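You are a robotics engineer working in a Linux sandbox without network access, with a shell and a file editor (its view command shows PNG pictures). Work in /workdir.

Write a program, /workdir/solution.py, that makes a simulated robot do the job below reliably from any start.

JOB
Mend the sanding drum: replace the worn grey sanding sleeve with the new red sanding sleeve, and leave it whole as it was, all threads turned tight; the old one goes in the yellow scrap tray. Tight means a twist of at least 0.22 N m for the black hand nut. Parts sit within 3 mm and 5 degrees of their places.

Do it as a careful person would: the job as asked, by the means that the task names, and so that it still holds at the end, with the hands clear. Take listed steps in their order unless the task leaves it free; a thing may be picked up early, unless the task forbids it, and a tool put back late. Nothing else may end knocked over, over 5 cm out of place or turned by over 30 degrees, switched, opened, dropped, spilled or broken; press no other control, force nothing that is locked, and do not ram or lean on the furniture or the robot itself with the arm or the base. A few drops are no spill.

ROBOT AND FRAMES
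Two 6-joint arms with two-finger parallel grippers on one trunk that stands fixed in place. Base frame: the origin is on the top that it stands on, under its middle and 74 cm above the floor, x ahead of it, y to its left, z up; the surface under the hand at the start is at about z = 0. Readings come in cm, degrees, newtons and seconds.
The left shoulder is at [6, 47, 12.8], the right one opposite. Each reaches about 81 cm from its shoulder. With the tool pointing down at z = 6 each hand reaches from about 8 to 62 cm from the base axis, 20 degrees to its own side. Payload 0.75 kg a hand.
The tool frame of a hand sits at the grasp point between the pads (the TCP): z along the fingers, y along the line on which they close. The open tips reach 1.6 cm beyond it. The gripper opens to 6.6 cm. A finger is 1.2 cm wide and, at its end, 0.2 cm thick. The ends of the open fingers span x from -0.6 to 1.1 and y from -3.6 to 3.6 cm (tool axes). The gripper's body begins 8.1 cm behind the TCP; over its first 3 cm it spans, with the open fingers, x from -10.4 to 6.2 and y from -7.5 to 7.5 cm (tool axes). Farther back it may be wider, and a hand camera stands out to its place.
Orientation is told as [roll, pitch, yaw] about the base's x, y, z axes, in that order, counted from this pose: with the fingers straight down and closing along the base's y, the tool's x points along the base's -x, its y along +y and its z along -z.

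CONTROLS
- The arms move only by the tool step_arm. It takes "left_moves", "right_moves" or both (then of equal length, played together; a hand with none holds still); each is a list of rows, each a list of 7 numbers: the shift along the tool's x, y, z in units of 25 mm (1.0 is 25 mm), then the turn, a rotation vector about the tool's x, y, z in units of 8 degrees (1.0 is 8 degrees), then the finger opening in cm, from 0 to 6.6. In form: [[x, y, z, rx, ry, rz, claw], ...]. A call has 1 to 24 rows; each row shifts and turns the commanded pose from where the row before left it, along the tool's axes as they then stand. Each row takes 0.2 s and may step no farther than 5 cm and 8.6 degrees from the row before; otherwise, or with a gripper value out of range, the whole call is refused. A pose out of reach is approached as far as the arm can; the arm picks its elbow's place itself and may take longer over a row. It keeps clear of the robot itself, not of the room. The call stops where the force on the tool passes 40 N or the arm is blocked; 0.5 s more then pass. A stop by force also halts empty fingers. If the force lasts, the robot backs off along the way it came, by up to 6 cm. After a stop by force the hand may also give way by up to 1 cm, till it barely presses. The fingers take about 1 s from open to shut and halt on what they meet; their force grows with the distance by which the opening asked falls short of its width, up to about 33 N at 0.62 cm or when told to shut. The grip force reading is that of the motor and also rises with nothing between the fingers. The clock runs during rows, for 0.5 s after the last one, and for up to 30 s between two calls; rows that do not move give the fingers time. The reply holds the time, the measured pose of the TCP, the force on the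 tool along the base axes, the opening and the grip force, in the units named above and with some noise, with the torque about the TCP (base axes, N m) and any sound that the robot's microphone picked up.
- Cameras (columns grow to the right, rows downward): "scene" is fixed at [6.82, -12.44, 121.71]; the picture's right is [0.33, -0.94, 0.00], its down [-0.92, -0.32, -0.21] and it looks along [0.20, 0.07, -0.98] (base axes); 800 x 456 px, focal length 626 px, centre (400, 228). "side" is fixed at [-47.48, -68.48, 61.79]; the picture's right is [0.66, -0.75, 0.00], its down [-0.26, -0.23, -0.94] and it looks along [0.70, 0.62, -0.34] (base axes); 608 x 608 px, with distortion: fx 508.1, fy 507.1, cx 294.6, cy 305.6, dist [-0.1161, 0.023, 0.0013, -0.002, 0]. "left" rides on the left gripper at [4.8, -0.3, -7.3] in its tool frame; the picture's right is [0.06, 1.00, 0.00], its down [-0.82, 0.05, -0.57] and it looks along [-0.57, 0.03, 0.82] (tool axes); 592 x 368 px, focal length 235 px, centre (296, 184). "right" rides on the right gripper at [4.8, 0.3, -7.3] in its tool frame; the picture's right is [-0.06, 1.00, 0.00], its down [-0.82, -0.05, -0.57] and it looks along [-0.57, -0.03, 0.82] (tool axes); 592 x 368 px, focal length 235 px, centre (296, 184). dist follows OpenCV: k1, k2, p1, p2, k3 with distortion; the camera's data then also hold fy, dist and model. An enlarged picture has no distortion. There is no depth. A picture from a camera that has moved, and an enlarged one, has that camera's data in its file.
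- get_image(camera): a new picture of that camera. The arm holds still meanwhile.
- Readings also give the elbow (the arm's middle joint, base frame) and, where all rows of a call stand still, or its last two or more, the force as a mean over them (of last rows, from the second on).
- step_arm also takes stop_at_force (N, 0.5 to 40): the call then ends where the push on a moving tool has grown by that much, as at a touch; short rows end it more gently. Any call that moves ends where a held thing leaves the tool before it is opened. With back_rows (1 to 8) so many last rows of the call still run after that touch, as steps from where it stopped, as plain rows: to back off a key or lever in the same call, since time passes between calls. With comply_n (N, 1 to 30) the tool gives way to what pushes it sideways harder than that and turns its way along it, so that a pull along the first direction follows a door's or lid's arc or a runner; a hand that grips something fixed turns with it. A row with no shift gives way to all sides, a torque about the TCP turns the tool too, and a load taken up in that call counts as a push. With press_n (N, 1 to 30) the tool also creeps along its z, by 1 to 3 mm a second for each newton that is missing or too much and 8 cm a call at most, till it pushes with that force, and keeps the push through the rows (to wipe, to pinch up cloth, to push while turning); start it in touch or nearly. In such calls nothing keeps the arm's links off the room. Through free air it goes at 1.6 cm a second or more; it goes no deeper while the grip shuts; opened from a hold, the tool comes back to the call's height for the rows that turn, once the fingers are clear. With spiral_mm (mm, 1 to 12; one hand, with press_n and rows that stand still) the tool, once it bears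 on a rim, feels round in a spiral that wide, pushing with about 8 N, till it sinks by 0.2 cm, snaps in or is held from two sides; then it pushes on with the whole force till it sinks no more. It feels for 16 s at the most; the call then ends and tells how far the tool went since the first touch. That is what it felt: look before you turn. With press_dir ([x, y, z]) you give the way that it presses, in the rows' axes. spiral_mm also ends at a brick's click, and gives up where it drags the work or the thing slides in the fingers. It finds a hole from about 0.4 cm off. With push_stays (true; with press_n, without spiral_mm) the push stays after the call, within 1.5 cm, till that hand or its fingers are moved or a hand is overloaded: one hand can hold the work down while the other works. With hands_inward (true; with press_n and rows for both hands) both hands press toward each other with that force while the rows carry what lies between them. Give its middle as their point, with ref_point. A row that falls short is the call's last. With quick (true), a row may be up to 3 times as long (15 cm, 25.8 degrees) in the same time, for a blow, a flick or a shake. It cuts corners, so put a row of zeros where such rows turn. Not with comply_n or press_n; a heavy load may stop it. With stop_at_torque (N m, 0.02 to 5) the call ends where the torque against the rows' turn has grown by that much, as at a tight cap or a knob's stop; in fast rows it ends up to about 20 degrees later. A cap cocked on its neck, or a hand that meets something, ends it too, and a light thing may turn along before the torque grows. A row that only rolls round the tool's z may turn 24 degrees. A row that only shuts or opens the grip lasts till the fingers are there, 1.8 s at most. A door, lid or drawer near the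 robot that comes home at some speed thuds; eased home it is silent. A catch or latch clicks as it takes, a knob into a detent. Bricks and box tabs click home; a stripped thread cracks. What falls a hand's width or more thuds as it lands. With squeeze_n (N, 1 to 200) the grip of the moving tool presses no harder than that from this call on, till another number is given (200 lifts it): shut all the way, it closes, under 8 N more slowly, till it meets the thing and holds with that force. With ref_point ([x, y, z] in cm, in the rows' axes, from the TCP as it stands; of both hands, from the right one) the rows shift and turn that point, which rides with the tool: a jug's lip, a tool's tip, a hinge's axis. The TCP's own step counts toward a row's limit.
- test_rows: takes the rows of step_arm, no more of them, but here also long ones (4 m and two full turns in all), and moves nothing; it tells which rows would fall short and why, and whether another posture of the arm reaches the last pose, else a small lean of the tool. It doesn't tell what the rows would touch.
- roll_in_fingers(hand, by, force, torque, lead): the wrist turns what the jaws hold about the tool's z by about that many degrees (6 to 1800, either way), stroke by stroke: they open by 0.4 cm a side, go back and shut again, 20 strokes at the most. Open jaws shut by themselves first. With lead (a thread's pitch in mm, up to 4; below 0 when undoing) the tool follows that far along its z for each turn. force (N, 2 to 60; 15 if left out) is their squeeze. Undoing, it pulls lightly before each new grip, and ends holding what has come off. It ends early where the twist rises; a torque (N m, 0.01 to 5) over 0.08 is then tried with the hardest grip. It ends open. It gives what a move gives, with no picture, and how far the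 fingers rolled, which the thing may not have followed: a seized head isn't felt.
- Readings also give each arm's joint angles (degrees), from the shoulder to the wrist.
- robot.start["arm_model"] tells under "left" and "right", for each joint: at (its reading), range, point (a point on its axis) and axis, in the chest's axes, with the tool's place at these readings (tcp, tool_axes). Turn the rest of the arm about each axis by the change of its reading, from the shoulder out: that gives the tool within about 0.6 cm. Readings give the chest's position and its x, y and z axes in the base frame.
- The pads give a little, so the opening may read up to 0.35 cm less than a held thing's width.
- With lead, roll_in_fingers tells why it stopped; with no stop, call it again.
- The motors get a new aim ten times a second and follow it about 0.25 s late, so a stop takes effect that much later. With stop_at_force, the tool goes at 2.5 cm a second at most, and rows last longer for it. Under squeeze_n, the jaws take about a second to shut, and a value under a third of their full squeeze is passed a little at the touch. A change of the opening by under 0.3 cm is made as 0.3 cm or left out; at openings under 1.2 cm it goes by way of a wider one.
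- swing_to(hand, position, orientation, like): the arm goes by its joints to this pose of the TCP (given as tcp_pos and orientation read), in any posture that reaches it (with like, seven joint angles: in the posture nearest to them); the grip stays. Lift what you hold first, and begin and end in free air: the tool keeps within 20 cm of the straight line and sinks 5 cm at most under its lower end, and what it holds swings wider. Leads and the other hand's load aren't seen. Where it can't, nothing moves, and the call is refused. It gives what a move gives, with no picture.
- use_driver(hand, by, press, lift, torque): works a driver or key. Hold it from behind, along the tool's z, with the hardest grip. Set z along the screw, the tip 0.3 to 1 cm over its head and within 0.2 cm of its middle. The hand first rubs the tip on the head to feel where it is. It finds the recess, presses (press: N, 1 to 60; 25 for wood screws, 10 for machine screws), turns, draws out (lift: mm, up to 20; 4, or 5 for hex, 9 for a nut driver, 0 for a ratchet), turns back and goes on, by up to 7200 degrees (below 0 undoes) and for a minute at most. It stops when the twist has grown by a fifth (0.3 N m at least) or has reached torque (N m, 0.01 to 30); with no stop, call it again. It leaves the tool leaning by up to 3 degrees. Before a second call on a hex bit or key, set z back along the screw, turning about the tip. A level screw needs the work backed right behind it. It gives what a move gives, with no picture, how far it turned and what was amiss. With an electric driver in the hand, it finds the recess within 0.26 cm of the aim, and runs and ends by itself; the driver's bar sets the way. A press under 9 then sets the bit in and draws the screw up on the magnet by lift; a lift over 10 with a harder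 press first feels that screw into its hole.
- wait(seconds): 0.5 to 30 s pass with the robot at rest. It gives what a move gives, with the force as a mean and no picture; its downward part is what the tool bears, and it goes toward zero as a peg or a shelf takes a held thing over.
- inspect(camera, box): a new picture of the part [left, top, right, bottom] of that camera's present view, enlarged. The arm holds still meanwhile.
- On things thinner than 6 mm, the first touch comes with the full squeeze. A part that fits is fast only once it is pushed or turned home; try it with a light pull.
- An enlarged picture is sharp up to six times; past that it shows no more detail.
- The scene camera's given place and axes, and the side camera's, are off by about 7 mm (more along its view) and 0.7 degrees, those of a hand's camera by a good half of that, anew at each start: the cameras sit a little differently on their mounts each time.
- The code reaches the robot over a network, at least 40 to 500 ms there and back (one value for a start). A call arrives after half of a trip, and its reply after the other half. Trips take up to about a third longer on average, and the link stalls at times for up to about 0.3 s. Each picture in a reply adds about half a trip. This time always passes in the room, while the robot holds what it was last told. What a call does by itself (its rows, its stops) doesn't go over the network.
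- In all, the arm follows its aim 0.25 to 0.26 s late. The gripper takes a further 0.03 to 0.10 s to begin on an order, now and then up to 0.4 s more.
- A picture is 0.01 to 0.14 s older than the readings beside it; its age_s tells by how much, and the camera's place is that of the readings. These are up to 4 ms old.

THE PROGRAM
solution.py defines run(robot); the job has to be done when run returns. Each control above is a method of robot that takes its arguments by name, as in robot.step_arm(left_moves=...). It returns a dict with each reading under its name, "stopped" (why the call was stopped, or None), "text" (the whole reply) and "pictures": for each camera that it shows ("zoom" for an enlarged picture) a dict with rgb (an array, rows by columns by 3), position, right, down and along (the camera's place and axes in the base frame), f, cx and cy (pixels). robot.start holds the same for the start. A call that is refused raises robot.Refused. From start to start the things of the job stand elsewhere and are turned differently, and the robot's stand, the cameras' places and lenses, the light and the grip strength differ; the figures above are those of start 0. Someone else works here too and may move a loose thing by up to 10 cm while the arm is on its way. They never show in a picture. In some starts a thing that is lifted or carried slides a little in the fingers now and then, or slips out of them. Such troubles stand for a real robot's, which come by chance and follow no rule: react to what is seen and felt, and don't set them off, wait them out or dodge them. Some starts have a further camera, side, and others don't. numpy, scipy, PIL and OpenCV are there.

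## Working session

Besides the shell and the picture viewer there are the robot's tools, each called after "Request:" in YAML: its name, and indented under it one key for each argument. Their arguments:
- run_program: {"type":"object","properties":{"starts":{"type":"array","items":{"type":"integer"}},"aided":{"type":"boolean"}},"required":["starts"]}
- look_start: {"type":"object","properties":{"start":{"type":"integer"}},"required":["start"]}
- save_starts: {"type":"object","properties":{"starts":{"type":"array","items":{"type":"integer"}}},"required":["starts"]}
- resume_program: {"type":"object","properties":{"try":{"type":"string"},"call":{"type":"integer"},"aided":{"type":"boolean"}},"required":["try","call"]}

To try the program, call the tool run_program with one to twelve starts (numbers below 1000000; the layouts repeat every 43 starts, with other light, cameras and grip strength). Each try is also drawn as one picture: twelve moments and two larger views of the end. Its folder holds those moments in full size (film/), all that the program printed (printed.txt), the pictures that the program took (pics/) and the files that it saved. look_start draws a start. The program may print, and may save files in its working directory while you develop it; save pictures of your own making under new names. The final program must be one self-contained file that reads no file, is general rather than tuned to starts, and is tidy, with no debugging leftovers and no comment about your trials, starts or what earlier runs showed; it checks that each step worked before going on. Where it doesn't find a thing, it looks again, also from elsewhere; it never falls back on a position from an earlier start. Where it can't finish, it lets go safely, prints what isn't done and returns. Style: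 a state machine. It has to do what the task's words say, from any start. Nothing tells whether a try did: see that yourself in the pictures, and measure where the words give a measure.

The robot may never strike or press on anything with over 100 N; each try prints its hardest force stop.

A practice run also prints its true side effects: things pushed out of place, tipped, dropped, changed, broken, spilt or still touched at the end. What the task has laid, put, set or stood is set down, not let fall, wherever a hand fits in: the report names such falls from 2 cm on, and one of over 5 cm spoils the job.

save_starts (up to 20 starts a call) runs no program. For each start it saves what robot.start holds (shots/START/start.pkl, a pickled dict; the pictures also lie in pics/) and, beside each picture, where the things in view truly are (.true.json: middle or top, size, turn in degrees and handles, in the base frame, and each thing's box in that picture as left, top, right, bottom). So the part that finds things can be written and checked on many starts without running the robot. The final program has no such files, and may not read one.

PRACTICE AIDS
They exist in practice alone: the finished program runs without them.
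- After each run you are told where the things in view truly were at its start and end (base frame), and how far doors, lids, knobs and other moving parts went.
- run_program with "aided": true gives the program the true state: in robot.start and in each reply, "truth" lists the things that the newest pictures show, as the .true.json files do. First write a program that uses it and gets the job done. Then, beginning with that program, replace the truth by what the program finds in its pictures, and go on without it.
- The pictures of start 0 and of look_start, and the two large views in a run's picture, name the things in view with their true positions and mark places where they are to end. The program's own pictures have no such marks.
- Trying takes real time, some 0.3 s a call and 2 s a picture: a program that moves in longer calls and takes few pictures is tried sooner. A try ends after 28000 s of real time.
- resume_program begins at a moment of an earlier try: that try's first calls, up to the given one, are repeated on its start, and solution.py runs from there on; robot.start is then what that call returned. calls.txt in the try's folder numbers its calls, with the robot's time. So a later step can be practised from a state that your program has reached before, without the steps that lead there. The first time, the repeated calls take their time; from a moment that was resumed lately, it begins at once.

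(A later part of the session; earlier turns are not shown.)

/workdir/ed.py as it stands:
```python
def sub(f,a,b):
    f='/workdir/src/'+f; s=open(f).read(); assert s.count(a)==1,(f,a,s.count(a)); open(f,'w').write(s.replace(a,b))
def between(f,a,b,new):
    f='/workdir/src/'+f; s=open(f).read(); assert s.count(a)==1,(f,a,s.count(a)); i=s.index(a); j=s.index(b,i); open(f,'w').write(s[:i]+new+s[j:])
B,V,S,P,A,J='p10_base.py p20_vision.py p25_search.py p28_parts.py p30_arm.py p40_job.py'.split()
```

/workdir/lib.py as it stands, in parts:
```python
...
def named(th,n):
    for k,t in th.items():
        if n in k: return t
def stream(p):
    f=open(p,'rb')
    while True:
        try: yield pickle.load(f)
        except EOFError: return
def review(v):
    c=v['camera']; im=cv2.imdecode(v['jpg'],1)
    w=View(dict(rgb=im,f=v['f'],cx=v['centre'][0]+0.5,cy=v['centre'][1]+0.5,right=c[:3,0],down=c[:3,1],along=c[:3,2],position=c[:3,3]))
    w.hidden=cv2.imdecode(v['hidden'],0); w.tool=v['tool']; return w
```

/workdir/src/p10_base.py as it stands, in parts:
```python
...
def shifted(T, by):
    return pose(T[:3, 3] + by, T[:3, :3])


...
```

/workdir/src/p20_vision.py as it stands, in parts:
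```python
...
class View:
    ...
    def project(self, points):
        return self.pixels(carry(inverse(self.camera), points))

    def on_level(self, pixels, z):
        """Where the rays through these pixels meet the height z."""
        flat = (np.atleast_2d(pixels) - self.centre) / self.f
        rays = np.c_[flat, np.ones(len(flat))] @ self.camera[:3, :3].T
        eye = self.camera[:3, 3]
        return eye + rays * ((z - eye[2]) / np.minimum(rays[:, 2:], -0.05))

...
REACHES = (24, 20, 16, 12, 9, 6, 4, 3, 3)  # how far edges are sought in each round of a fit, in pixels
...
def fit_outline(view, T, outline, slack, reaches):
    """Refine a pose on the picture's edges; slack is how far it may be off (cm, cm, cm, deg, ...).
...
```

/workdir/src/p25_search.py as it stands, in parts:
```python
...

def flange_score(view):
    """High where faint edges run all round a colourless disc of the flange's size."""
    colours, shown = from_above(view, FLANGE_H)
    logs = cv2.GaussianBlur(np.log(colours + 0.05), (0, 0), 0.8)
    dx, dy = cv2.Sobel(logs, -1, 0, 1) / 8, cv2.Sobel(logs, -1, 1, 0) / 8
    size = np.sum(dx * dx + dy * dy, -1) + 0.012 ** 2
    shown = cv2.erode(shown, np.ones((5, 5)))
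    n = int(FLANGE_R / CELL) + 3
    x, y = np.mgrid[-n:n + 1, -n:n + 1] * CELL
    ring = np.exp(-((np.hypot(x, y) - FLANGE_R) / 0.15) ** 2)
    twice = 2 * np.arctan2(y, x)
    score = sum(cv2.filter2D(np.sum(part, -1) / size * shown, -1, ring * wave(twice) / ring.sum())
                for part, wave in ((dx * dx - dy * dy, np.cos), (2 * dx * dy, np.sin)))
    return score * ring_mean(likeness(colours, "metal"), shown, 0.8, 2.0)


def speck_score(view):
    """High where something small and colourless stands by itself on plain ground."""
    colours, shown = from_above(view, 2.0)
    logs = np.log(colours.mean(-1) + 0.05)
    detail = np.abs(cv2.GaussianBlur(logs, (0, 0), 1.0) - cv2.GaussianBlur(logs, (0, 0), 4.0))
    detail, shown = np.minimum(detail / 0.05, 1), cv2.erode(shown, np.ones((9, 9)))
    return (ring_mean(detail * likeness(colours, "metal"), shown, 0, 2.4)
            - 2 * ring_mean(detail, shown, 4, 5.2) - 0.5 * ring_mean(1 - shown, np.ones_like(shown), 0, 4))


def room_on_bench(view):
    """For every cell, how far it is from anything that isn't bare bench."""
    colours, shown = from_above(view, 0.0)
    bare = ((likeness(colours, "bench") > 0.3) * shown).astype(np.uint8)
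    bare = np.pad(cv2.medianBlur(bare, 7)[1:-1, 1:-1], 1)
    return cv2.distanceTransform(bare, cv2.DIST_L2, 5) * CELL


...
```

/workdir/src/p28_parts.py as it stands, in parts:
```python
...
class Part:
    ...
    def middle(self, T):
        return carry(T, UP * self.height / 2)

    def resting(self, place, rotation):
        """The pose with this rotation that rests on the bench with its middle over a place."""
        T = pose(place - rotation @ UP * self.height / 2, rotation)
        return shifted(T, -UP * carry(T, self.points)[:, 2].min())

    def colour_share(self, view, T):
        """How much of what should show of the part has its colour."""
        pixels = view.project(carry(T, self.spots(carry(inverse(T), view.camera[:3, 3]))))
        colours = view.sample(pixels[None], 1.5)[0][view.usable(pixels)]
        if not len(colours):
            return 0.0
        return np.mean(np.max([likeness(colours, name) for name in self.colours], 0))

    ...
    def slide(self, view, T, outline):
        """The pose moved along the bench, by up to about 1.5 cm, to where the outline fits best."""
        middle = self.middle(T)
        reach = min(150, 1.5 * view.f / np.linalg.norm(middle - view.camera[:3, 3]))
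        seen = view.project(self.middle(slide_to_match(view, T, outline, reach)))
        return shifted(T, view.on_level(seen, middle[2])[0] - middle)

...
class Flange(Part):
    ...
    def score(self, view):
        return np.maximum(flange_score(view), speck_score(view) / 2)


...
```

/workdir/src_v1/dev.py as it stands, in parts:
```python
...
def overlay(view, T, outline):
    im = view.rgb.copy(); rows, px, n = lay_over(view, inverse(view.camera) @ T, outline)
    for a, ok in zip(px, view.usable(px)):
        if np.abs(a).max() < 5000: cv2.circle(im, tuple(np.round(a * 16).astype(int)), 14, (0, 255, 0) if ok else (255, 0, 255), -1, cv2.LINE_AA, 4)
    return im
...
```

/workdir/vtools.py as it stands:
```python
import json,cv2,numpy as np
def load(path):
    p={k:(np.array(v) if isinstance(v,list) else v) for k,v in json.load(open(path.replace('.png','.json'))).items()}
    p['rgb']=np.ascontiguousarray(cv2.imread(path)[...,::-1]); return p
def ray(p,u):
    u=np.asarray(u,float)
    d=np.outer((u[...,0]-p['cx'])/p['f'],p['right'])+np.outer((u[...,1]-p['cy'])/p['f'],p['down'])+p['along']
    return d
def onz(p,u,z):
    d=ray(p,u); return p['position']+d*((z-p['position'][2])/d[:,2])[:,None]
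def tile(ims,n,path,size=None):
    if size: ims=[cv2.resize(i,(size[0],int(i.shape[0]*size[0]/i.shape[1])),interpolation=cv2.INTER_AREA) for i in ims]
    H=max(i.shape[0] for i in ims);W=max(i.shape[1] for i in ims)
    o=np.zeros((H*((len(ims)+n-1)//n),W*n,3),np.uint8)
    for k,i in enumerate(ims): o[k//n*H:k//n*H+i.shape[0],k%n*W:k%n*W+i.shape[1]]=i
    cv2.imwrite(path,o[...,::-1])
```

```bash
cd /workdir && cat src/p40_job.py
```

```text
# ---------------------------------------------------------------- the job

# Corners of the open hand, in the tool's frame.
HAND = np.array([(x, side * y, z) for side in (-1, 1) for x, y, z in [
    (0.4, 3.6, 1.6), (1.5, 5.2, -2), (-1.5, 5.2, -2), (2.2, 6.8, -5.3), (-2.7, 6.8, -5.3), (3, 7.5, -8.1),
    (-3, 7.5, -8.1), (3, 4, -8.1), (-3, 4, -8.1), (-3, 1, -8.1), (6.2, 2, -7), (4, 2, -6.3), (6.5, 2, -10),
    (-10.4, 1.5, -10.5), (-7, 1.5, -10.5)]])
# Hand poses to see the drum from: outward, sideways, height, yaw, lean.
SIGHTS = [(-4, 0, 28, 0, 0), (-1, 0, 23, -70, 0), (-1, 0, 23, 70, 0), (-10, 0, 22, 0, 0),
          (-3, -10, 23, 50, 0), (-4, 9, 23, -50, 0), (0, 0, 23, 0, 24), (0, 0, 22, 0, 0)]
CLEAR = 19.0       # the empty fingers pass over the whole drum above this height
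CARRY = 16.3       # and what they carry passes over the bare spindle above this one
STROKE = 160.0     # a stroke turns the wrist from one side of its middle to the other by this much
NUT_GRIP = 3.0     # the TCP's height over the nut's underside while turning it
TIGHTEN_TO = 0.42  # N m beyond friction
TIGHT = 0.28
STEPS = ["find_drum", "unscrew_nut", "park_nut", "park_flange", "scrap_old_sleeve", "fit_new_sleeve",
         "fit_flange", "fit_nut", "screw_nut_down", "tighten_nut", "inspect_work"]


class Job:
    """A state machine: each state does one step, checks it and names the next."""

    def __init__(self, robot):
        self.troubles = (Trouble, robot.Refused)
        self.arm = Arm(robot)
        self.parts = self.nut, self.flange, self.old, self.new = Nut(), Flange(), WornSleeve(), NewSleeve()
        self.drum = self.tray = self.room = None
        self.friction = 0.0
        self.failures = 0
        self.stops = []

    def run(self):
        state = self.find_drum
        for _ in range(40):
            try:
                if self.failures:
                    self.recover()
                trace("state", state.__name__)  # DEV
                state, self.failures = state(), 0
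            except self.troubles as trouble:
                self.failures += 1
                print(f"{state.__name__}: {trouble}")
                trace("TROUBLE", state.__name__, trouble)  # DEV
            if state is None:
                print("The drum has its new sleeve, the nut is tight and the old sleeve is in the tray.")
                return
            if self.failures > 5:
                break
        self.give_up()
        print("Not done:", ", ".join(STEPS[STEPS.index(state.__name__):]).replace("_", " "))

    def recover(self):
        """Note what has left the fingers, and draw the hand up."""
        arm = self.arm
        self.stops.append(arm.goal)
        arm.send([arm.command] * 5)
        for part in self.parts:
            if part.held is not None and arm.width < part.radius:
                part.near, part.held = part.middle(arm.tool() @ part.held), None
                trace("LOST", part.name, part.near)  # DEV
        if self.in_hand() is None:
            arm.grip(OPEN)
        arm.anchor()
        arm.move(arm.overhead(arm.goal, max(arm.height(), self.level())), step=1.0)

    def give_up(self):
        """Set down what is still held, and leave the hand clear."""
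        for _ in range(3):
            try:
                self.recover()
                part = self.in_hand()
                if part is None:
                    return
                self.set_down(part, self.bring_over(part, self.free_spot()))
            except self.troubles as trouble:
                print(f"letting go: {trouble}")

    # ------------------------------------------------------------ states

    def find_drum(self):
        arm = self.arm
        scene = arm.first["scene"]
        if self.failures:
            arm.travel(pose(arm.chain.shoulder * [1, 1, 0] + [25, 0, 32], DOWN), 30)
            scene = arm.look(camera="scene")
        found = peaks(drum_score(scene), 0.3)
        if not found:
            raise Trouble("the drum isn't in sight")
        seen_at = found[self.failures // 2 % len(found)][1]
        self.drum = self.sight_drum(seen_at)
        scene.camera = shifted(scene.camera, self.drum - seen_at)
        self.room = room_on_bench(scene)
        self.tray = next((place for _, place in peaks(tray_score(scene), 0.3)), self.drum)
        self.new.near = next((place for _, place in peaks(self.new.score(scene), 0.3)
                              if place[0] < self.drum[0] + 12), self.drum)
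        for part in self.nut, self.flange, self.old:
            part.near = self.drum
        return self.unscrew_nut

    def unscrew_nut(self):
        arm, nut = self.arm, self.nut
        if nut.held is not None or not self.on_drum(nut):
            return self.park_nut
        z = nut.place[2, 3]
        self.reach_nut(z)
        for _ in range(14):
            self.regrip_nut(z, -STROKE)
            self.check(arm.roll(STROKE, PITCH * STROKE / 180))
            z += PITCH * STROKE / 180
            if z > NUT_SEAT + 0.7 and arm.creep(arm.height() + 1.2, push=7):
                break
        else:
            raise Trouble("the nut doesn't come off")
        nut.place, nut.held = None, pose(UP * NUT_GRIP, DOWN)
        arm.move(shifted(arm.goal, UP * 3), step=0.7)
        self.check(arm.roll(0))
        self.measure(nut)
        return self.park_nut

    def park_nut(self):
        if self.nut.held is None and self.on_drum(self.nut):
            return self.unscrew_nut
        self.park(self.nut)
        return self.park_flange

    def park_flange(self):
        self.park(self.flange)
        return self.scrap_old_sleeve

    def scrap_old_sleeve(self):
        self.scrap(self.old)
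        return self.fit_new_sleeve

    def fit_new_sleeve(self):
        self.fit(self.new, FLANGE_SEAT, 0.25)
        return self.fit_flange

    def fit_flange(self):
        self.fit(self.flange, SPINDLE_TOP, 0.4)
        return self.fit_nut

    def fit_nut(self):
        self.fit(self.nut, SPINDLE_TOP, 1.1)
        return self.screw_nut_down

    def screw_nut_down(self):
        arm, nut = self.arm, self.nut
        if not self.on_drum(nut):
            return self.fit_nut
        z, running = nut.place[2, 3], [0.08]
        self.reach_nut(z)
        for stroke in range(10):
            self.regrip_nut(z, STROKE)
            if stroke < 2:
                arm.creep(arm.height() - 0.5, push=3)
            stop = arm.roll(-STROKE, -PITCH * STROKE / 180, rate=15, stop_at_torque=0.22)
            z = max(NUT_SEAT, z - PITCH * STROKE / 180)
            trace("stroke", stop, np.degrees(arm.q[5]), arm.reply["left_moment"])  # DEV
            if stop and "torque" in stop:
                break
            self.check(stop)
            running.append(arm.reply["left_moment"][2])
        else:
            raise Trouble("the nut doesn't run down its thread")
        self.friction = np.median(running)
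        return self.tighten_nut

    def tighten_nut(self):
        arm = self.arm
        if self.failures:
            self.reach_nut(NUT_SEAT)
        self.regrip_nut(NUT_SEAT, 20, squeeze=200)
        readings, twists = [0.0], []
        for angle in np.arange(17, -50, -3):
            self.check(arm.roll(angle))
            readings.append(arm.reply["left_moment"][2] - self.friction)
            twists.append(np.mean(readings[-2:]))
            if twists[-1] > TIGHTEN_TO or len(twists) > np.argmax(twists) + 5 and max(twists) > TIGHT:
                break
        trace("twists", self.friction, np.array(twists), np.degrees(arm.q[5]))  # DEV
        arm.grip(OPEN)
        arm.move(shifted(arm.goal, UP * 5), step=1.0)
        if max(twists) < TIGHT:
            raise Trouble("the nut isn't tight yet")
        return self.inspect_work

    def inspect_work(self):
        if not self.on_drum(self.nut) or self.nut.place[2, 3] > NUT_SEAT + 0.3:
            raise Trouble("the nut isn't down on the flange")
        self.scrap(self.old)
        self.arm.move(self.arm.overhead(self.arm.goal, 30))
        return None

    # ------------------------------------------------------------ looking

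    def sight_drum(self, near):
        """Look at the drum from all round and calibrate the arm on it. Returns its place."""
        arm, sightings = self.arm, []
        bearing = arm.bearing(near)
        arm.travel(self.vantage(near, 4), 28)
        arm.find_fingers()
        found = peaks(drum_score(arm.look()) * (np.linalg.norm(GRID - near[:2], axis=-1) < 12), 0.3, 1)
        if not found:
            raise Trouble("the drum isn't where it seemed to be")
        near = found[0][1]
        drum = pose(near)
        for out, side, z, yaw, lean in SIGHTS:
            place = drum[:3, 3] + turn(UP * np.radians(bearing)) @ [out, side, z]
            arm.travel(pose(place, hand_down(bearing + yaw, lean)), z - 2)
            view = arm.look(carry(drum, UP * 10), 15 if sightings else 22)
            T, share = fit_drum(view, drum)
            if share > 0.62:
                sightings.append((view.q, inverse(view.camera) @ T))
                drum, agreeing = arm.calibrate(sightings, near)
                trace("cal", round(share, 2), agreeing, np.degrees(arm.offsets), drum[:3, 3])  # DEV
        if not sightings or agreeing < 5:
            raise Trouble("what looked like the drum doesn't match it")
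        return drum[:3, 3]

    def upright(self, place, z=0.0):
        return pose([place[0], place[1], z], turn(UP * np.radians(self.arm.bearing(place))))

    def vantage(self, place, back, z=29.0):
        """A pose of the hand, this far back from a place, from which its camera sees it."""
        arm = self.arm
        wish = np.linalg.norm((place - arm.chain.shoulder)[:2]) - back
        far = np.clip(wish, 25, 46)
        bearing = np.clip(arm.bearing(place), np.interp(far, [30, 40], [-95, -80]), 0)
        at = arm.chain.shoulder * [1, 1, 0] + turn(UP * np.radians(bearing)) @ [far, 0, z]
        return arm.overhead(pose(at, hand_down(bearing)), z, np.degrees(np.arctan2(min(0, wish - far), z)))

    def sweep(self, near):
        """Wide pictures from above a place, and then from all over the bench."""
        shoulder = self.arm.chain.shoulder * [1, 1, 0]
        places = [shoulder + turn(UP * np.radians(bearing)) @ [far, 0, 0]
                  for far in (30, 48) for bearing in (-15, -40, -60, -78)]
        for place in [near] + sorted(places, key=lambda place: np.linalg.norm(place - near)):
            self.arm.travel(self.vantage(place, 7), self.level())
            yield self.arm.look()

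    def on_drum(self, part):
        """Whether the part sits on the drum, at any height; notes its place if so."""
        self.arm.travel(self.vantage(self.drum, 4, 22), self.level())
        view = self.arm.look(self.drum + UP * (part.seat + part.height - 0.5), 13)
        heights = np.arange(part.seat, max(part.seat + 1.7, 13 if part.seat < 5 else 0), 0.55)
        quality, T = part.fit(view, [self.upright(self.drum, z) for z in heights], [0.08, 0.08, 0.4, 1, 1, 10])
        compare(f"on drum {quality:.2f}", part, T, view)  # DEV
        part.place = self.upright(self.drum, T[2, 3]) if quality > 0.45 else None
        return part.place is not None

    def near_drum(self, part):
        return np.linalg.norm((part.near - self.drum)[:2]) < 3

    def find(self, part):
        """Look for a part on the drum, where it was last seen, and then all over the bench."""
        if self.near_drum(part) and self.on_drum(part):
            return
        for view in self.sweep(part.near):
            score = part.score(view) / (1 + (np.linalg.norm(GRID - part.near[:2], axis=-1) / 30) ** 2)
            for _, place in peaks(score * (np.linalg.norm(GRID, axis=-1) > MAST_R + 2), 0.15):
                T = self.sight(part, self.upright(place))
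                if T is not None and self.confirm(part, T):
                    return
        raise Trouble(f"the {part.name} isn't in sight")

    def sight(self, part, guess):
        """The pose of the part if a close look shows it near the guess, or None."""
        middle = part.middle(guess)
        view = self.arm.look(middle, 12)
        quality, T = part.standing(view, self.upright(middle))
        if quality < 0.75:
            quality, T = max((quality, T), part.fallen(view, middle), key=lambda fit: fit[0])
        compare(f"sight {quality:.2f}", part, T, view)  # DEV
        shown = np.mean(view.usable(view.project(carry(T, part.points))))
        return T if quality > 0.5 and shown > 0.7 else None

    def confirm(self, part, T):
        """Whether the part shows at the same place from elsewhere, unlike a picture of it."""
        arm = self.arm
        aside = 9 * turn(UP * np.radians(arm.bearing(T[:3, 3])))[:, 1]
        aside *= np.sign(aside @ (T[:3, 3] - arm.tool()[:3, 3]))
        arm.travel(self.vantage(T[:3, 3] + aside, 7), self.level())
        again = self.sight(part, T)
        if again is not None and np.linalg.norm((part.middle(again) - part.middle(T))[:2]) < 0.8:
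            part.place = again if tilt_of(again) > 30 else self.upright(again[:3, 3])
        return part.place is not None

    def find_tray(self):
        """Look for the tray, at first from beside it, where what is held doesn't hide it."""
        shoulder = self.arm.chain.shoulder * [1, 1, 0]
        aside = 12 / np.linalg.norm(self.tray - shoulder) * np.sign(-45 - self.arm.bearing(self.tray))
        for view in self.sweep(shoulder + turn(UP * aside) @ (self.tray - shoulder)):
            self.hide_held(view)
            for score, place in peaks(tray_score(view), 0.15, 1):
                self.tray = place
                trace("tray", score, place, SPY.where("tray")["centre"])  # DEV
                return
        raise Trouble("the tray isn't in sight")

    def tray_is_filled(self):
        self.find_tray()
        return tray_filled(next(self.sweep(self.tray)), self.tray)

    def hide_held(self, view):
        part = self.in_hand()
        if part is not None:
            view.hide(carry(view.tool @ part.held, part.points), 0.025)
        return view

    def measure(self, part):
        """See how the part lies in the fingers now."""
        arm = self.arm
        if arm.width < part.radius:
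            raise Trouble(f"the {part.name} has left the fingers")
        view = arm.look(carry(arm.tool() @ part.held, UP * 0.6 * part.height), 9)
        T = view.tool @ part.held
        slides = np.array([0, -0.1, -0.2, -0.3, 0.1]) * max(part.height, 4)
        quality, seen = part.fit(view, [shifted(T, UP * slide) for slide in slides],
                                 [0.3, 0.05, 0.5, 0.7, 1.5 if part is self.nut else 5, 10])
        change = twist_of(inverse(T) @ seen)
        compare(f"held {quality:.2f} {change[:3]} {np.degrees(change[3:5])}", part, seen, view)  # DEV
        if quality < 0.4:
            raise Trouble(f"the {part.name} doesn't lie in the fingers as it should")
        part.held = inverse(view.tool) @ seen @ pose(rotation=turn(-UP * change[5]))

    # ------------------------------------------------------------ handling

    def check(self, stop):
        if stop:
            raise Trouble(f"the arm stopped: {stop}")

    def in_hand(self):
        return next((part for part in self.parts if part.held is not None), None)

    def level(self):
        """The height of the TCP at which the hand, with what it holds, passes over everything."""
        part = self.in_hand()
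        if part is None:
            return CLEAR + TIP
        return CARRY + max(TIP, carry(part.held, part.points)[:, 2].max())

    def clearance(self, T, part):
        """The least distance of the hand at the pose T from what stands round the part, and from
        the leaflet that may slope up behind it."""
        posts = [(0, 0, MAST_R + 2, 90)]
        if np.linalg.norm((T[:3, 3] - self.drum)[:2]) > 3:
            posts += [(*self.drum[:2], 6.5, BASE_TOP), (*self.drum[:2], FLANGE_R, SPINDLE_TOP)]
        if np.linalg.norm((T[:3, 3] - self.tray)[:2]) > 5:
            posts += [(*self.tray[:2], 8.5, TRAY_RIM)]
        posts += [(*other.place[:2, 3], other.radius, other.place[2, 3] + other.height)
                  for other in self.parts if other is not part and other.place is not None and other.place[2, 3] < 4]
        posts, points = np.array(posts), carry(T, HAND)[:, None]
        beside = np.linalg.norm(points[..., :2] - posts[:, :2], axis=-1) - posts[:, 2]
        leaflet = 0.8 * (max(self.drum[0] + 6, T[0, 3] + 3) + 0.7 * points[..., 2] - points[..., 0])
        return min(np.min(np.maximum(beside, points[..., 2] - posts[:, 3])), leaflet.min())

    def choose(self, part, options, rise):
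        """Of the options (cost, pose of the hand, ...), the best that the arm can come down to,
        away from poses in which it has been stopped."""
        def cost(option):
            stops = sum(np.linalg.norm(twist_of(inverse(stop) @ option[1]) / [4, 4, 4, 0.2, 0.2, 0.2]) < 1
                        for stop in self.stops)
            return option[0] + 3 * stops - 3 * min(2, self.clearance(option[1], part))
        for option in sorted(options, key=cost):
            if all(self.arm.posture(shifted(option[1], UP * up)) is not None for up in (0, rise)):
                trace("plan", part.name, round(option[0], 1), round(self.clearance(option[1], part), 1), np.degrees(self.arm.posture(option[1])).round())  # DEV
                return option[1:]
        raise Trouble(f"the arm can't reach far enough for the {part.name}")

    def plan_grasp(self, part):
        """The pose to grip a part in, and how far above it the fingers are clear of the part."""
        place, options = part.place[:3, 3], []
        rise = max(part.height, SPINDLE_TOP - place[2] if place[2] > 4 else 0) + 1.5 - part.pinches[0]
        for lean in (0, 12, 24, 36):
            for yaw in range(-150, 151, 30):
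                for rank, pinch in enumerate(part.pinches):
                    R = hand_down(self.arm.bearing(place) + yaw, lean)
                    T = pose(place + UP * (pinch + 0.5 * np.sin(np.radians(lean))) - R @ PINCH, R)
                    options.append((lean / 20 + abs(yaw) / 150 + 0.4 * rank, T))
        return self.choose(part, options, rise)[0], rise

    def plan_release(self, part, place, rotation, held):
        """Of the part's poses that rest at a place, with any yaw and at worst a little tipped,
        the best for a hand that holds it so."""
        options = []
        for yaw, tip in product(range(-150, 181, 30), (0, 12)):
            spin = Rotation.from_euler("zyz", [yaw, tip, self.arm.bearing(place)], degrees=True).as_matrix()
            target = shifted(part.resting(place, spin @ rotation), UP * place[2])
            options.append((abs(yaw) / 150 + 2 * tip, target @ inverse(held), target))
        return self.choose(part, options, 5.5)[1]

    def hold(self, part):
        """Have the part upright in the fingers, picking it up from wherever it is."""
        arm = self.arm
        if part.held is not None:
            return
        for _ in range(5):
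            if part.place is None:
                self.find(part)
            if tilt_of(part.place) < 30:
                break
            self.turn_up(part)
        else:
            raise Trouble(f"the {part.name} doesn't stay upright")
        T, rise = self.plan_grasp(part)
        arm.travel(shifted(T, UP * rise), self.level())
        arm.settle(0.15, 0.3)
        place, part.near, part.place = part.place, part.place[:3, 3], None
        if place[2, 3] < 4:
            seen = self.sight(part, place)
            if seen is None or tilt_of(seen) > 30:
                part.place = seen
                raise Trouble(f"the {part.name} isn't as it was")
            T, place = shifted(T, seen[:3, 3] - place[:3, 3]), seen
            arm.move(shifted(T, UP * rise))
        self.close_on(part, T)
        T = arm.tool()
        part.held = inverse(T) @ pose(place[:3, 3], turn(UP * np.arctan2(-T[0, 1], T[1, 1])))
        part.held[1, 3] = 0
        if place[2, 3] > 4:
            entry = FLANGE_SEAT if part.seat < 5 else SPINDLE_TOP
            if not arm.creep(arm.height() + entry + 0.6 - place[2, 3], push=8, step=0.6):
                part.held = None
                raise Trouble(f"the {part.name} sticks on the drum")
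        else:
            arm.move(shifted(arm.goal, UP * 4), step=1.0)
        self.measure(part)

    def close_on(self, part, T):
        """Come down to the pose T and shut the fingers on the part."""
        arm = self.arm
        arm.move(shifted(T, UP), step=1.0)
        arm.settle(0.1, 0.3)
        if not arm.creep(T[2, 3], point=PINCH) and arm.height() > T[2, 3] + 0.3:
            raise Trouble(f"the fingers met something at the {part.name}")
        if abs(arm.grip(0, part.squeeze) - 2 * part.radius + 0.2) > 0.45:
            raise Trouble(f"the fingers missed the {part.name}")

    def turn_up(self, part):
        """Put a fallen part on a free spot, turned toward upright by about a right angle at most.

        The hand leans one way to take it and the other way to put it down. Where the arm can't
        lean so, the part is only laid down afresh, pointing where it can.
        """
        arm, options = self.arm, []
        lying, part.near, part.place = part.place, part.middle(part.place), None
        tilt, waist = tilt_of(lying), carry(lying, UP * part.waist)
        heading = np.degrees(np.arctan2(lying[1, 2], lying[0, 2]))
        headings = range(0, 360, 30) if tilt > 135 else [heading, heading + 180][:1 + part.reversible]
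        for heading, yaw, step in product(headings, (0, 180), (min(tilt, 95), 0)):
            axes = Rotation.from_euler("yz", [tilt, heading], degrees=True).as_matrix()
            R = hand_down(heading, -step / 2) @ turn(UP * np.radians(yaw))
            T = pose(waist + R[:, 2] * min(1.2, waist[2] - 0.6) - R @ PINCH, R)
            options.append((-step / 20, T, pose(waist - axes[:, 2] * part.waist, axes), step))
        T, lying, step = self.choose(part, options, 6)
        arm.travel(shifted(T, UP * 6), self.level())
        arm.settle(0.15, 0.3)
        self.close_on(part, T)
        part.held = inverse(arm.tool()) @ lying
        arm.move(shifted(arm.goal, UP * 6), step=1.0)
        later = None if step else part.held @ pose(rotation=turn([0, -np.pi / 4, 0]))
        axes = turn([0, np.radians(tilt - step), 0])
        self.set_down(part, self.bring_over(part, self.free_spot(), axes, later))
        part.place = None

    def hand_for(self, part, place, z):
        """The hand's pose that has the held part upright over a place, at the height z."""
        return self.upright(place, z) @ inverse(part.held)

    def let_go(self, part, place):
        part.held, part.place, part.near = None, place, place[:3, 3]
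        self.arm.grip(OPEN)
        self.arm.move(shifted(self.arm.goal, UP * (part.height + 3)), step=1.0)

    def bring_over(self, part, place, rotation=np.eye(3), later=None):
        """Carry a part to just above a place, turned to suit this hold or a later one.
        Returns the part's pose down there."""
        target = self.plan_release(part, place, rotation, part.held if later is None else later)
        self.arm.travel(shifted(target, UP * 5.5) @ inverse(part.held), self.level())
        return target

    def set_down(self, part, target):
        arm = self.arm
        T = target @ inverse(part.held)
        arm.move(shifted(T, UP * 1.5), step=1.0)
        arm.settle(0.15, 0.3)
        arm.creep(T[2, 3] - 1.2, push=4)
        trace("put", arm.height() - T[2, 3])  # DEV
        if arm.height() > T[2, 3] + 1.2:
            raise Trouble(f"the {part.name} met something on its way down")
        self.let_go(part, at_height(pose((arm.tool() @ part.held)[:3, 3], target[:3, :3]), target[2, 3]))

    def free_spot(self):
        """The freest spot of the bench that is easy to reach."""
        room = np.minimum(self.room, 10)
        for part in self.parts:
            if part.place is not None:
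                room = np.minimum(room, np.linalg.norm(GRID - part.place[:2, 3], axis=-1) - part.radius)
        reach = np.linalg.norm(GRID - self.arm.chain.shoulder[:2], axis=-1)
        away = np.linalg.norm(GRID - self.drum[:2], axis=-1)
        return peaks(room - 0.05 * away - np.maximum(0, abs(reach - 38) - 9), -99, 1)[0][1]

    def park(self, part):
        self.hold(part)
        target = self.bring_over(part, self.free_spot())
        self.measure(part)
        self.set_down(part, target)

    def scrap(self, part):
        """Stand the part in the tray, unless it is there."""
        if part.held is None and not self.near_drum(part) and self.tray_is_filled():
            return
        self.find_tray()
        self.hold(part)
        outward = (self.tray - self.arm.chain.shoulder) * [1, 1, 0]
        farther = unit(outward) * np.clip(24 - np.linalg.norm(outward), 0, 2.2)
        target = self.bring_over(part, self.tray + farther + UP * TRAY_FLOOR)
        self.measure(part)
        below = peaks(tray_score(self.hide_held(self.arm.look())), 0.1, 1)
        trace("below", below, self.tray)  # DEV
        if not below or np.linalg.norm(below[0][1] - self.tray) > 3:
            raise Trouble("the tray isn't where it was")
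        self.set_down(part, target)
        if not self.tray_is_filled():
            part.place = None
            raise Trouble(f"the {part.name} isn't in the tray")

    def fit(self, part, entry, slack):
        """Lower a part onto the drum, and check that it sits within slack of its seat."""
        arm = self.arm
        self.hold(part)
        aim = self.drum + 0.1 * (part.misses > 1) * turn(UP * 2.4 * part.misses)[0]
        arm.travel(self.hand_for(part, aim, SPINDLE_TOP + 3), self.level())
        self.measure(part)
        for z in sorted({SPINDLE_TOP + 1.2, entry + 1.2}, reverse=True):
            arm.move(self.hand_for(part, aim, z), step=0.7)
            arm.settle(0.1, 0.3)
        self.measure(part)
        arm.move(self.hand_for(part, aim, entry + 1.2))
        arm.settle(0.05, 0.3)
        seat = self.hand_for(part, aim, part.seat)[2, 3]
        if arm.creep(seat + entry - part.seat - 1.0, point=part.held[:3, 3]):
            arm.creep(seat - 0.3, step=0.5, point=part.held[:3, 3])
        self.measure(part)
        rest = (arm.tool() @ part.held)[2, 3]
        trace("fit", part.name, rest - part.seat)  # DEV
        if rest > entry - 0.5:
            part.misses += 1
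            raise Trouble(f"the {part.name} doesn't go on")
        self.let_go(part, self.upright(self.drum, rest))
        if not self.on_drum(part) or part.place[2, 3] > part.seat + slack:
            raise Trouble(f"the {part.name} doesn't sit in its place")

    def reach_nut(self, z):
        """Bring the open fingers down round the nut, which is at the height z on the spindle."""
        T = pose(self.drum + UP * (z + NUT_GRIP), hand_down(self.arm.bearing(self.drum)))
        self.arm.travel(shifted(T, UP * 3.2), self.level())
        self.arm.settle(0.15, 0.3)
        self.arm.move(T, step=0.7)

    def regrip_nut(self, z, angle, squeeze=25):
        arm = self.arm
        arm.grip(5.4)
        self.check(arm.roll(angle))
        arm.goal = pose(self.drum + UP * (z + NUT_GRIP), arm.goal[:3, :3])
        arm.settle(0.08, 0.25)
        if abs(arm.grip(0, squeeze) - 2 * self.nut.radius + 0.2) > 0.45:
            raise Trouble("the fingers missed the nut")


def run(robot):
    robot = spy_on(robot)  # DEV
    Job(robot).run()
```

```bash
cd /workdir && cat lib.py src/dev.py stats.py; ls; ls runs | tail -20
```

```text
import glob,json,pickle
src=''.join(open(f).read() for f in sorted(glob.glob('/workdir/src/p[0-9]*.py'))+['/workdir/src/dev.py'])
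exec(compile(src,'all','exec'))
from vtools import load,tile
def shot(s):
    d=pickle.load(open(f'/workdir/shots/{s}/start.pkl','rb')); th={}
    for f in glob.glob(f'/workdir/shots/{s}/pics/*.true.json'):
        for t in json.load(open(f))['things']:
            if 'centre' in t: th[t['name']]=t
    return d,th
def named(th,n):
    for k,t in th.items():
        if n in k: return t
def stream(p):
    f=open(p,'rb')
    while True:
        try: yield pickle.load(f)
        except EOFError: return
def review(v):
    c=v['camera']; im=cv2.imdecode(v['jpg'],1)
    w=View(dict(rgb=im,f=v['f'],cx=v['centre'][0]+0.5,cy=v['centre'][1]+0.5,right=c[:3,0],down=c[:3,1],along=c[:3,2],position=c[:3,3]))
    w.hidden=cv2.imdecode(v['hidden'],0); w.tool=v['tool']; return w

# ---- dev only
import pickle, sys, traceback, os, time
NAMES = {'nut': 'nut', 'flange': 'flange', 'worn sleeve': 'grey', 'new sleeve': 'red'}
class Spy:
    def __init__(s, robot):
        s.r = robot; s.start = robot.start; s.Refused = robot.Refused; s.n = 0; s.f = open('trace.txt', 'w'); s.truth = {}; s.k = 0
        s.note_truth(robot.start)
    def note_truth(s, r):
        for t in r.get('truth') or []:
            if 'centre' in t: s.truth[t['name']] = dict(t, n=s.n)
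    def __getattr__(s, name):
        def call(**k):
            r = getattr(s.r, name)(**k); s.n += 1; s.note_truth(r)
            o = {a: b for a, b in k.items() if not a.endswith('moves')}
            if 'left_tcp_pos' in r:
                extra = [l for l in r['text'].split('\n') if not l.startswith(('left_', 'right_', 'chest', 't:', 'left joints allow'))]
                s.say(f"{s.n} {name} n{len(k.get('left_moves', []))} {o or ''} t{r['t']} {r['left_tcp_pos']} {r['left_orientation']} F{r['left_ft_force']} Mz{r['left_moment'][2]} w{r['left_grip_width']} g{r['left_gripper_force']} {extra or ''}")
            else: s.say(f"{s.n} {name} {o}")
            return r
        return call
    def say(s, *a): print(*a, file=s.f, flush=True)
    def where(s, name):
        for k, t in s.truth.items():
            if name in k: return t
        return {'centre': None, 'tilt': None, 'n': -1}
np.set_printoptions(precision=2, suppress=True, linewidth=200)
def overlay(view, T, outline):
    im = view.rgb.copy(); rows, px, n = lay_over(view, inverse(view.camera) @ T, outline)
    for a, ok in zip(px, view.usable(px)):
        if np.abs(a).max() < 5000: cv2.circle(im, tuple(np.round(a * 16).astype(int)), 14, (0, 255, 0) if ok else (255, 0, 255), -1, cv2.LINE_AA, 4)
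    return im
SPY = None
def spy_on(robot):
    global SPY
    SPY = Spy(robot); return SPY
def trace(*a):
    if SPY: SPY.say('#', *a)
def keep(tag, view, **more):
    if SPY: pickle.dump(dict(tag=tag, n=SPY.n, jpg=cv2.imencode('.png', view.rgb)[1], f=view.f, centre=view.centre, camera=view.camera, tool=getattr(view, 'tool', None), hidden=cv2.imencode('.png', view.hidden)[1], truth=SPY.truth, **more), open('views.pkl', 'ab'))
def compare(tag, part, T, view):
    if not SPY: return
    t = SPY.where(NAMES[part.name]); keep(tag, view, part=part.name, T=T)
    trace(tag, part.name, part.middle(T), angle_between(T[:3, 2], UP).round(0), '| true', t['centre'], t['tilt'], '' if t['n'] == SPY.n else 'old')
_look = Arm.look
def look(self, at=None, *a, **k):
    v = _look(self, at, *a, **k)
    if at is None: keep('wide', v)
    return v
Arm.look = look
import sys,re,glob,collections,numpy as np
Q=collections.defaultdict(list)
for d in sorted(glob.glob(f'runs/{sys.argv[1]}_start*'),key=lambda d:int(d.split('start')[1])):
    ev=[]; errs=[]
    for l in open(d+'/trace.txt'):
        m=re.match(r'# (held|sight|on drum) (\S+) (.*?)(nut|flange|worn sleeve|new sleeve) \[(.*?)\] (\S+) \| true (\[.*?\]|None) (\S+)( old)?',l)
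        if m:
            k,q,ex,part,est,tilt,true,tt,old=m.groups(); k=k.split()[0]; q=float(q)
            e=np.array(est.split(),float)-np.array(eval(true)) if true!='None' and not old else np.zeros(3)
            Q[k,part].append((q,d.split('start')[1],e,float(tilt)-float(tt) if tt!='None' and not old else 0))
            if k=='held':
                v=np.array(re.findall(r'-?\d+\.\d*',ex),float)
                if abs(v[2])>.25 or abs(v[4])>4: ev.append(f'slide {part} {v[2]} {v[4]:.0f}deg')
        elif re.match('# (TROUBLE|LOST)',l): ev.append(l[2:].strip()[:110])
        elif re.match(r'\d+ step_arm.*["\']\]$',l.strip()) and 'torque grew' not in l: ev.append('!'+l.split(' ')[0]+' '+l[l.rindex(' [')+2:][:150].strip())
    print(d.split('start')[1],'; '.join(ev))
for k,v in sorted(Q.items()):
    q=np.array([a[0] for a in v]); g=[a for a in v if a[0]>.42]; e=np.abs([a[2] for a in g]); i=int(np.argmax(e.max(1)))
    print(k,len(v),'q low',[(a[0],a[1]) for a in sorted(v,key=lambda a:a[0])[:5]],'med',np.median(q).round(2),'maxerr',e.max(0).round(2),g[i][1],'tilt',max(abs(a[3]) for a in g))
__pycache__
an1.py
an2.py
an3.py
an4.py
an5.py
an6.py
build.sh
cal.pkl
devlib.py
e1.py
e2.py
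e3.py
e4.py
e5.py
e6.py
e7.py
e8.py
e_cal.py
ed.py
fit0.py
flange_views.pkl
kin.py
lib.py
pics
runs
shots
solution.py
src
src_v1
start0
stats.py
summ.py
t_first.py
t_geo.py
t_scene.py
tr.py
v1.py
v10.py
v2.py
v3.py
v4.py
v5.py
v6.py
v7.py
v8.py
v9.py
viz
vtools.py
020_start36
020_start37
021_start29
021_start31
021_start33
021_start36
021_start37
021_start38
022_start100
022_start101
022_start102
022_start103
022_start104
022_start105
022_start106
022_start107
022_start108
022_start109
022_start110
022_start111
```

```bash
cd /workdir && python3 - <<'E'
from ed import *
between(S,'def speck_score','def room_on_bench','')
sub(P,'np.maximum(flange_score(view), speck_score(view) / 2)','flange_score(view)')
E
cat > t_rim.py <<'E'
from lib import *
vs=[v for v in stream('runs/022_start102/views.pkl')]
for v in vs:
    if v['n']>=285: print(v['n'],v['tag'],v.get('part'),None if 'T' not in v else v['T'][:3,3], named(v['truth'],'flange').get('centre'), named(v['truth'],'flange').get('n'))
E
python3 t_rim.py | head -50; cat vtools.py | head -40
```

```text
286 held 0.90 [ 0.16 -0.03 -0.23] [0.01 2.48] flange [33.25 35.65  2.67] [33.1, 35.6, 3.3] 286
293 wide None None [28.2, 47.3, 2.4] 293
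294 sight 0.24 flange [28.85 47.75 -0.  ] [28.2, 47.3, 2.4] 294
295 sight 0.23 flange [55.22 39.08  0.01] [28.2, 47.3, 2.4] 295
296 sight 0.31 flange [51.22 40.16 -0.02] [28.2, 47.3, 2.4] 296
297 sight 0.14 flange [46.8  39.04 -0.01] [28.2, 47.3, 2.4] 297
299 wide None None [28.2, 47.3, 2.4] 299
300 sight 0.23 flange [28.8  47.81 -0.01] [28.2, 47.3, 2.4] 300
301 sight 0.23 flange [42.83 38.79 -0.01] [28.2, 47.3, 2.4] 301
302 sight 0.26 flange [50.88 39.11  0.04] [28.2, 47.3, 2.4] 302
303 sight 0.30 flange [55.22 37.52 -0.05] [28.2, 47.3, 2.4] 303
305 wide None None [28.2, 47.3, 2.4] 305
306 sight 0.29 flange [28.52 47.56  0.01] [28.2, 47.3, 2.4] 306
307 sight 0.10 flange [42.25 46.98 -0.  ] [28.2, 47.3, 2.4] 307
308 sight 0.13 flange [45.82 24.67  0.01] [28.2, 47.3, 2.4] 308
309 sight 0.14 flange [40.39 23.94  0.  ] [28.2, 47.3, 2.4] 309
311 wide None None [28.2, 47.3, 2.4] 311
312 sight 0.19 flange [46.16 39.72  0.01] [28.2, 47.3, 2.4] 312
313 sight 0.07 flange [42.95 32.   -0.  ] [28.2, 47.3, 2.4] 313
314 sight 0.20 flange [54.58 40.09  0.  ] [28.2, 47.3, 2.4] 314
315 sight 0.15 flange [52.11 35.49 -0.01] [28.2, 47.3, 2.4] 315
318 wide None None [28.2, 47.3, 2.4] 318
319 sight 0.09 flange [43.74 47.96  0.01] [28.2, 47.3, 2.4] 319
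320 sight 0.16 flange [44.84 40.99 -0.01] [28.2, 47.3, 2.4] 320
321 sight 0.09 flange [46.28 33.94  0.  ] [28.2, 47.3, 2.4] 321
322 sight 0.14 flange [29.2  25.89  0.02] [28.2, 47.3, 2.4] 322
324 wide None None [28.2, 47.3, 2.4] 324
325 sight 0.08 flange [43.16 35.2   0.02] [28.2, 47.3, 2.4] 325
326 sight 0.07 flange [44.23 26.9   0.  ] [28.2, 47.3, 2.4] 326
327 sight 0.14 flange [40.81 22.42  0.01] [28.2, 47.3, 2.4] 327
328 sight 0.17 flange [47.79 30.94  0.02] [28.2, 47.3, 2.4] 328
330 wide None None [28.2, 47.3, 2.4] 330
331 sight 0.17 flange [40.15 23.96 -0.02] [28.2, 47.3, 2.4] 331
332 sight 0.15 flange [31.22 24.51  0.02] [28.2, 47.3, 2.4] 332
333 sight 0.10 flange [47.66 26.08  0.01] [28.2, 47.3, 2.4] 333
334 sight 0.09 flange [31.2  32.51  0.02] [28.2, 47.3, 2.4] 334
336 wide None None [28.2, 47.3, 2.4] 336
337 sight 0.26 flange [40.3  24.57  0.01] [28.2, 47.3, 2.4] 337
338 sight 0.24 flange [57.97 20.48 -0.03] [28.2, 47.3, 2.4] 338
339 sight 0.09 flange [45.91 28.5  -0.03] [28.2, 47.3, 2.4] 339
340 sight 0.23 flange [55.22 19.37  0.01] [28.2, 47.3, 2.4] 340
342 wide None None [28.2, 47.3, 2.4] 342
343 sight 0.10 flange [36.28  7.22 -0.01] [28.2, 47.3, 2.4] 343
344 sight 0.23 flange [59.61  7.55 -0.01] [28.2, 47.3, 2.4] 344
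345 sight 0.11 flange [20.56 12.58  0.03] [28.2, 47.3, 2.4] 345
351 wide None None [28.2, 47.3, 2.4] 351
352 sight 0.19 flange [28.89 47.85 -0.01] [28.2, 47.3, 2.4] 352
353 sight 0.26 flange [55.52 39.   -0.03] [28.2, 47.3, 2.4] 353
354 sight 0.23 flange [51.14 40.28  0.01] [28.2, 47.3, 2.4] 354
355 sight 0.25 flange [42.92 39.23  0.02] [28.2, 47.3, 2.4] 355
import json,cv2,numpy as np
def load(path):
    p={k:(np.array(v) if isinstance(v,list) else v) for k,v in json.load(open(path.replace('.png','.json'))).items()}
    p['rgb']=np.ascontiguousarray(cv2.imread(path)[...,::-1]); return p
def ray(p,u):
    u=np.asarray(u,float)
    d=np.outer((u[...,0]-p['cx'])/p['f'],p['right'])+np.outer((u[...,1]-p['cy'])/p['f'],p['down'])+p['along']
    return d
def onz(p,u,z):
    d=ray(p,u); return p['position']+d*((z-p['position'][2])/d[:,2])[:,None]
def tile(ims,n,path,size=None):
    if size: ims=[cv2.resize(i,(size[0],int(i.shape[0]*size[0]/i.shape[1])),interpolation=cv2.INTER_AREA) for i in ims]
    H=max(i.shape[0] for i in ims);W=max(i.shape[1] for i in ims)
    o=np.zeros((H*((len(ims)+n-1)//n),W*n,3),np.uint8)
    for k,i in enumerate(ims): o[k//n*H:k//n*H+i.shape[0],k%n*W:k%n*W+i.shape[1]]=i
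    cv2.imwrite(path,o[...,::-1])
```

```bash
cd /workdir && cat > t_rim.py <<'E'
from lib import *
import time
vs=[v for v in stream('runs/022_start102/views.pkl') if v['n'] in (294,300,306,352)]
P=Flange(); ims=[]
for v in vs:
    w=review(v); mid=P.middle(v['T']); 
    for mode in ('ray','true'):
        res=[]
        for fall in P.falls:
            R=Rotation.from_euler("zyz", fall, degrees=True).as_matrix()
            T=P.resting(mid,R); m=P.middle(T)
            if mode=='ray': T=shifted(T,w.on_level(w.project(mid),m[2])[0]-m)
            else: T=shifted(T,np.array([28.2,47.3,m[2]])-m)
            for sl in (0,1):
                G=P.slide(w,T,P.fallen_outline) if sl else T
                F,s=fit_outline(w,G,P.fallen_outline,[0.3,0.3,0.3,5,5,12],REACHES[2:])
                res.append((round(s,2),round(P.colour_share(w,F),2),fall[2],sl,P.middle(F).round(1).tolist(),F))
        res.sort(key=lambda r:-r[0])
        print(v['n'],mode,[r[:5] for r in res[:2]])
        ims.append(overlay(w,res[0][5],P.fallen_outline))
tile(ims,4,'viz/a.png',(440,0))
E
python3 t_rim.py
```

```text
294 ray [(np.float64(0.32), np.float32(1.0), 30, 0, [28.5, 47.3, 2.5]), (np.float64(0.31), np.float32(0.93), 30, 1, [29.2, 48.3, 2.5])]
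294 true [(np.float64(0.6), np.float32(1.0), 30, 0, [28.4, 47.4, 2.5]), (np.float64(0.24), np.float32(0.92), 30, 1, [28.8, 47.7, 2.5])]
300 ray [(np.float64(0.36), np.float32(0.9), 15, 0, [28.7, 47.6, 2.5]), (np.float64(0.29), np.float32(0.98), 30, 0, [28.6, 47.6, 2.4])]
300 true [(np.float64(0.62), np.float32(1.0), 30, 0, [28.4, 47.5, 2.4]), (np.float64(0.4), np.float32(0.99), 30, 1, [29.7, 48.4, 2.6])]
306 ray [(np.float64(0.45), np.float32(0.99), 30, 1, [28.5, 47.1, 2.5]), (np.float64(0.37), np.float32(0.99), 15, 1, [28.5, 47.2, 2.5])]
306 true [(np.float64(0.65), np.float32(0.99), 30, 0, [28.4, 47.4, 2.5]), (np.float64(0.42), np.float32(0.99), 30, 1, [28.5, 47.1, 2.5])]
352 ray [(np.float64(0.35), np.float32(1.0), 30, 0, [28.5, 47.4, 2.5]), (np.float64(0.28), np.float32(0.94), 45, 0, [28.6, 47.5, 2.5])]
352 true [(np.float64(0.62), np.float32(1.0), 30, 1, [28.4, 47.5, 2.5]), (np.float64(0.61), np.float32(1.0), 30, 0, [28.4, 47.5, 2.4])]
```

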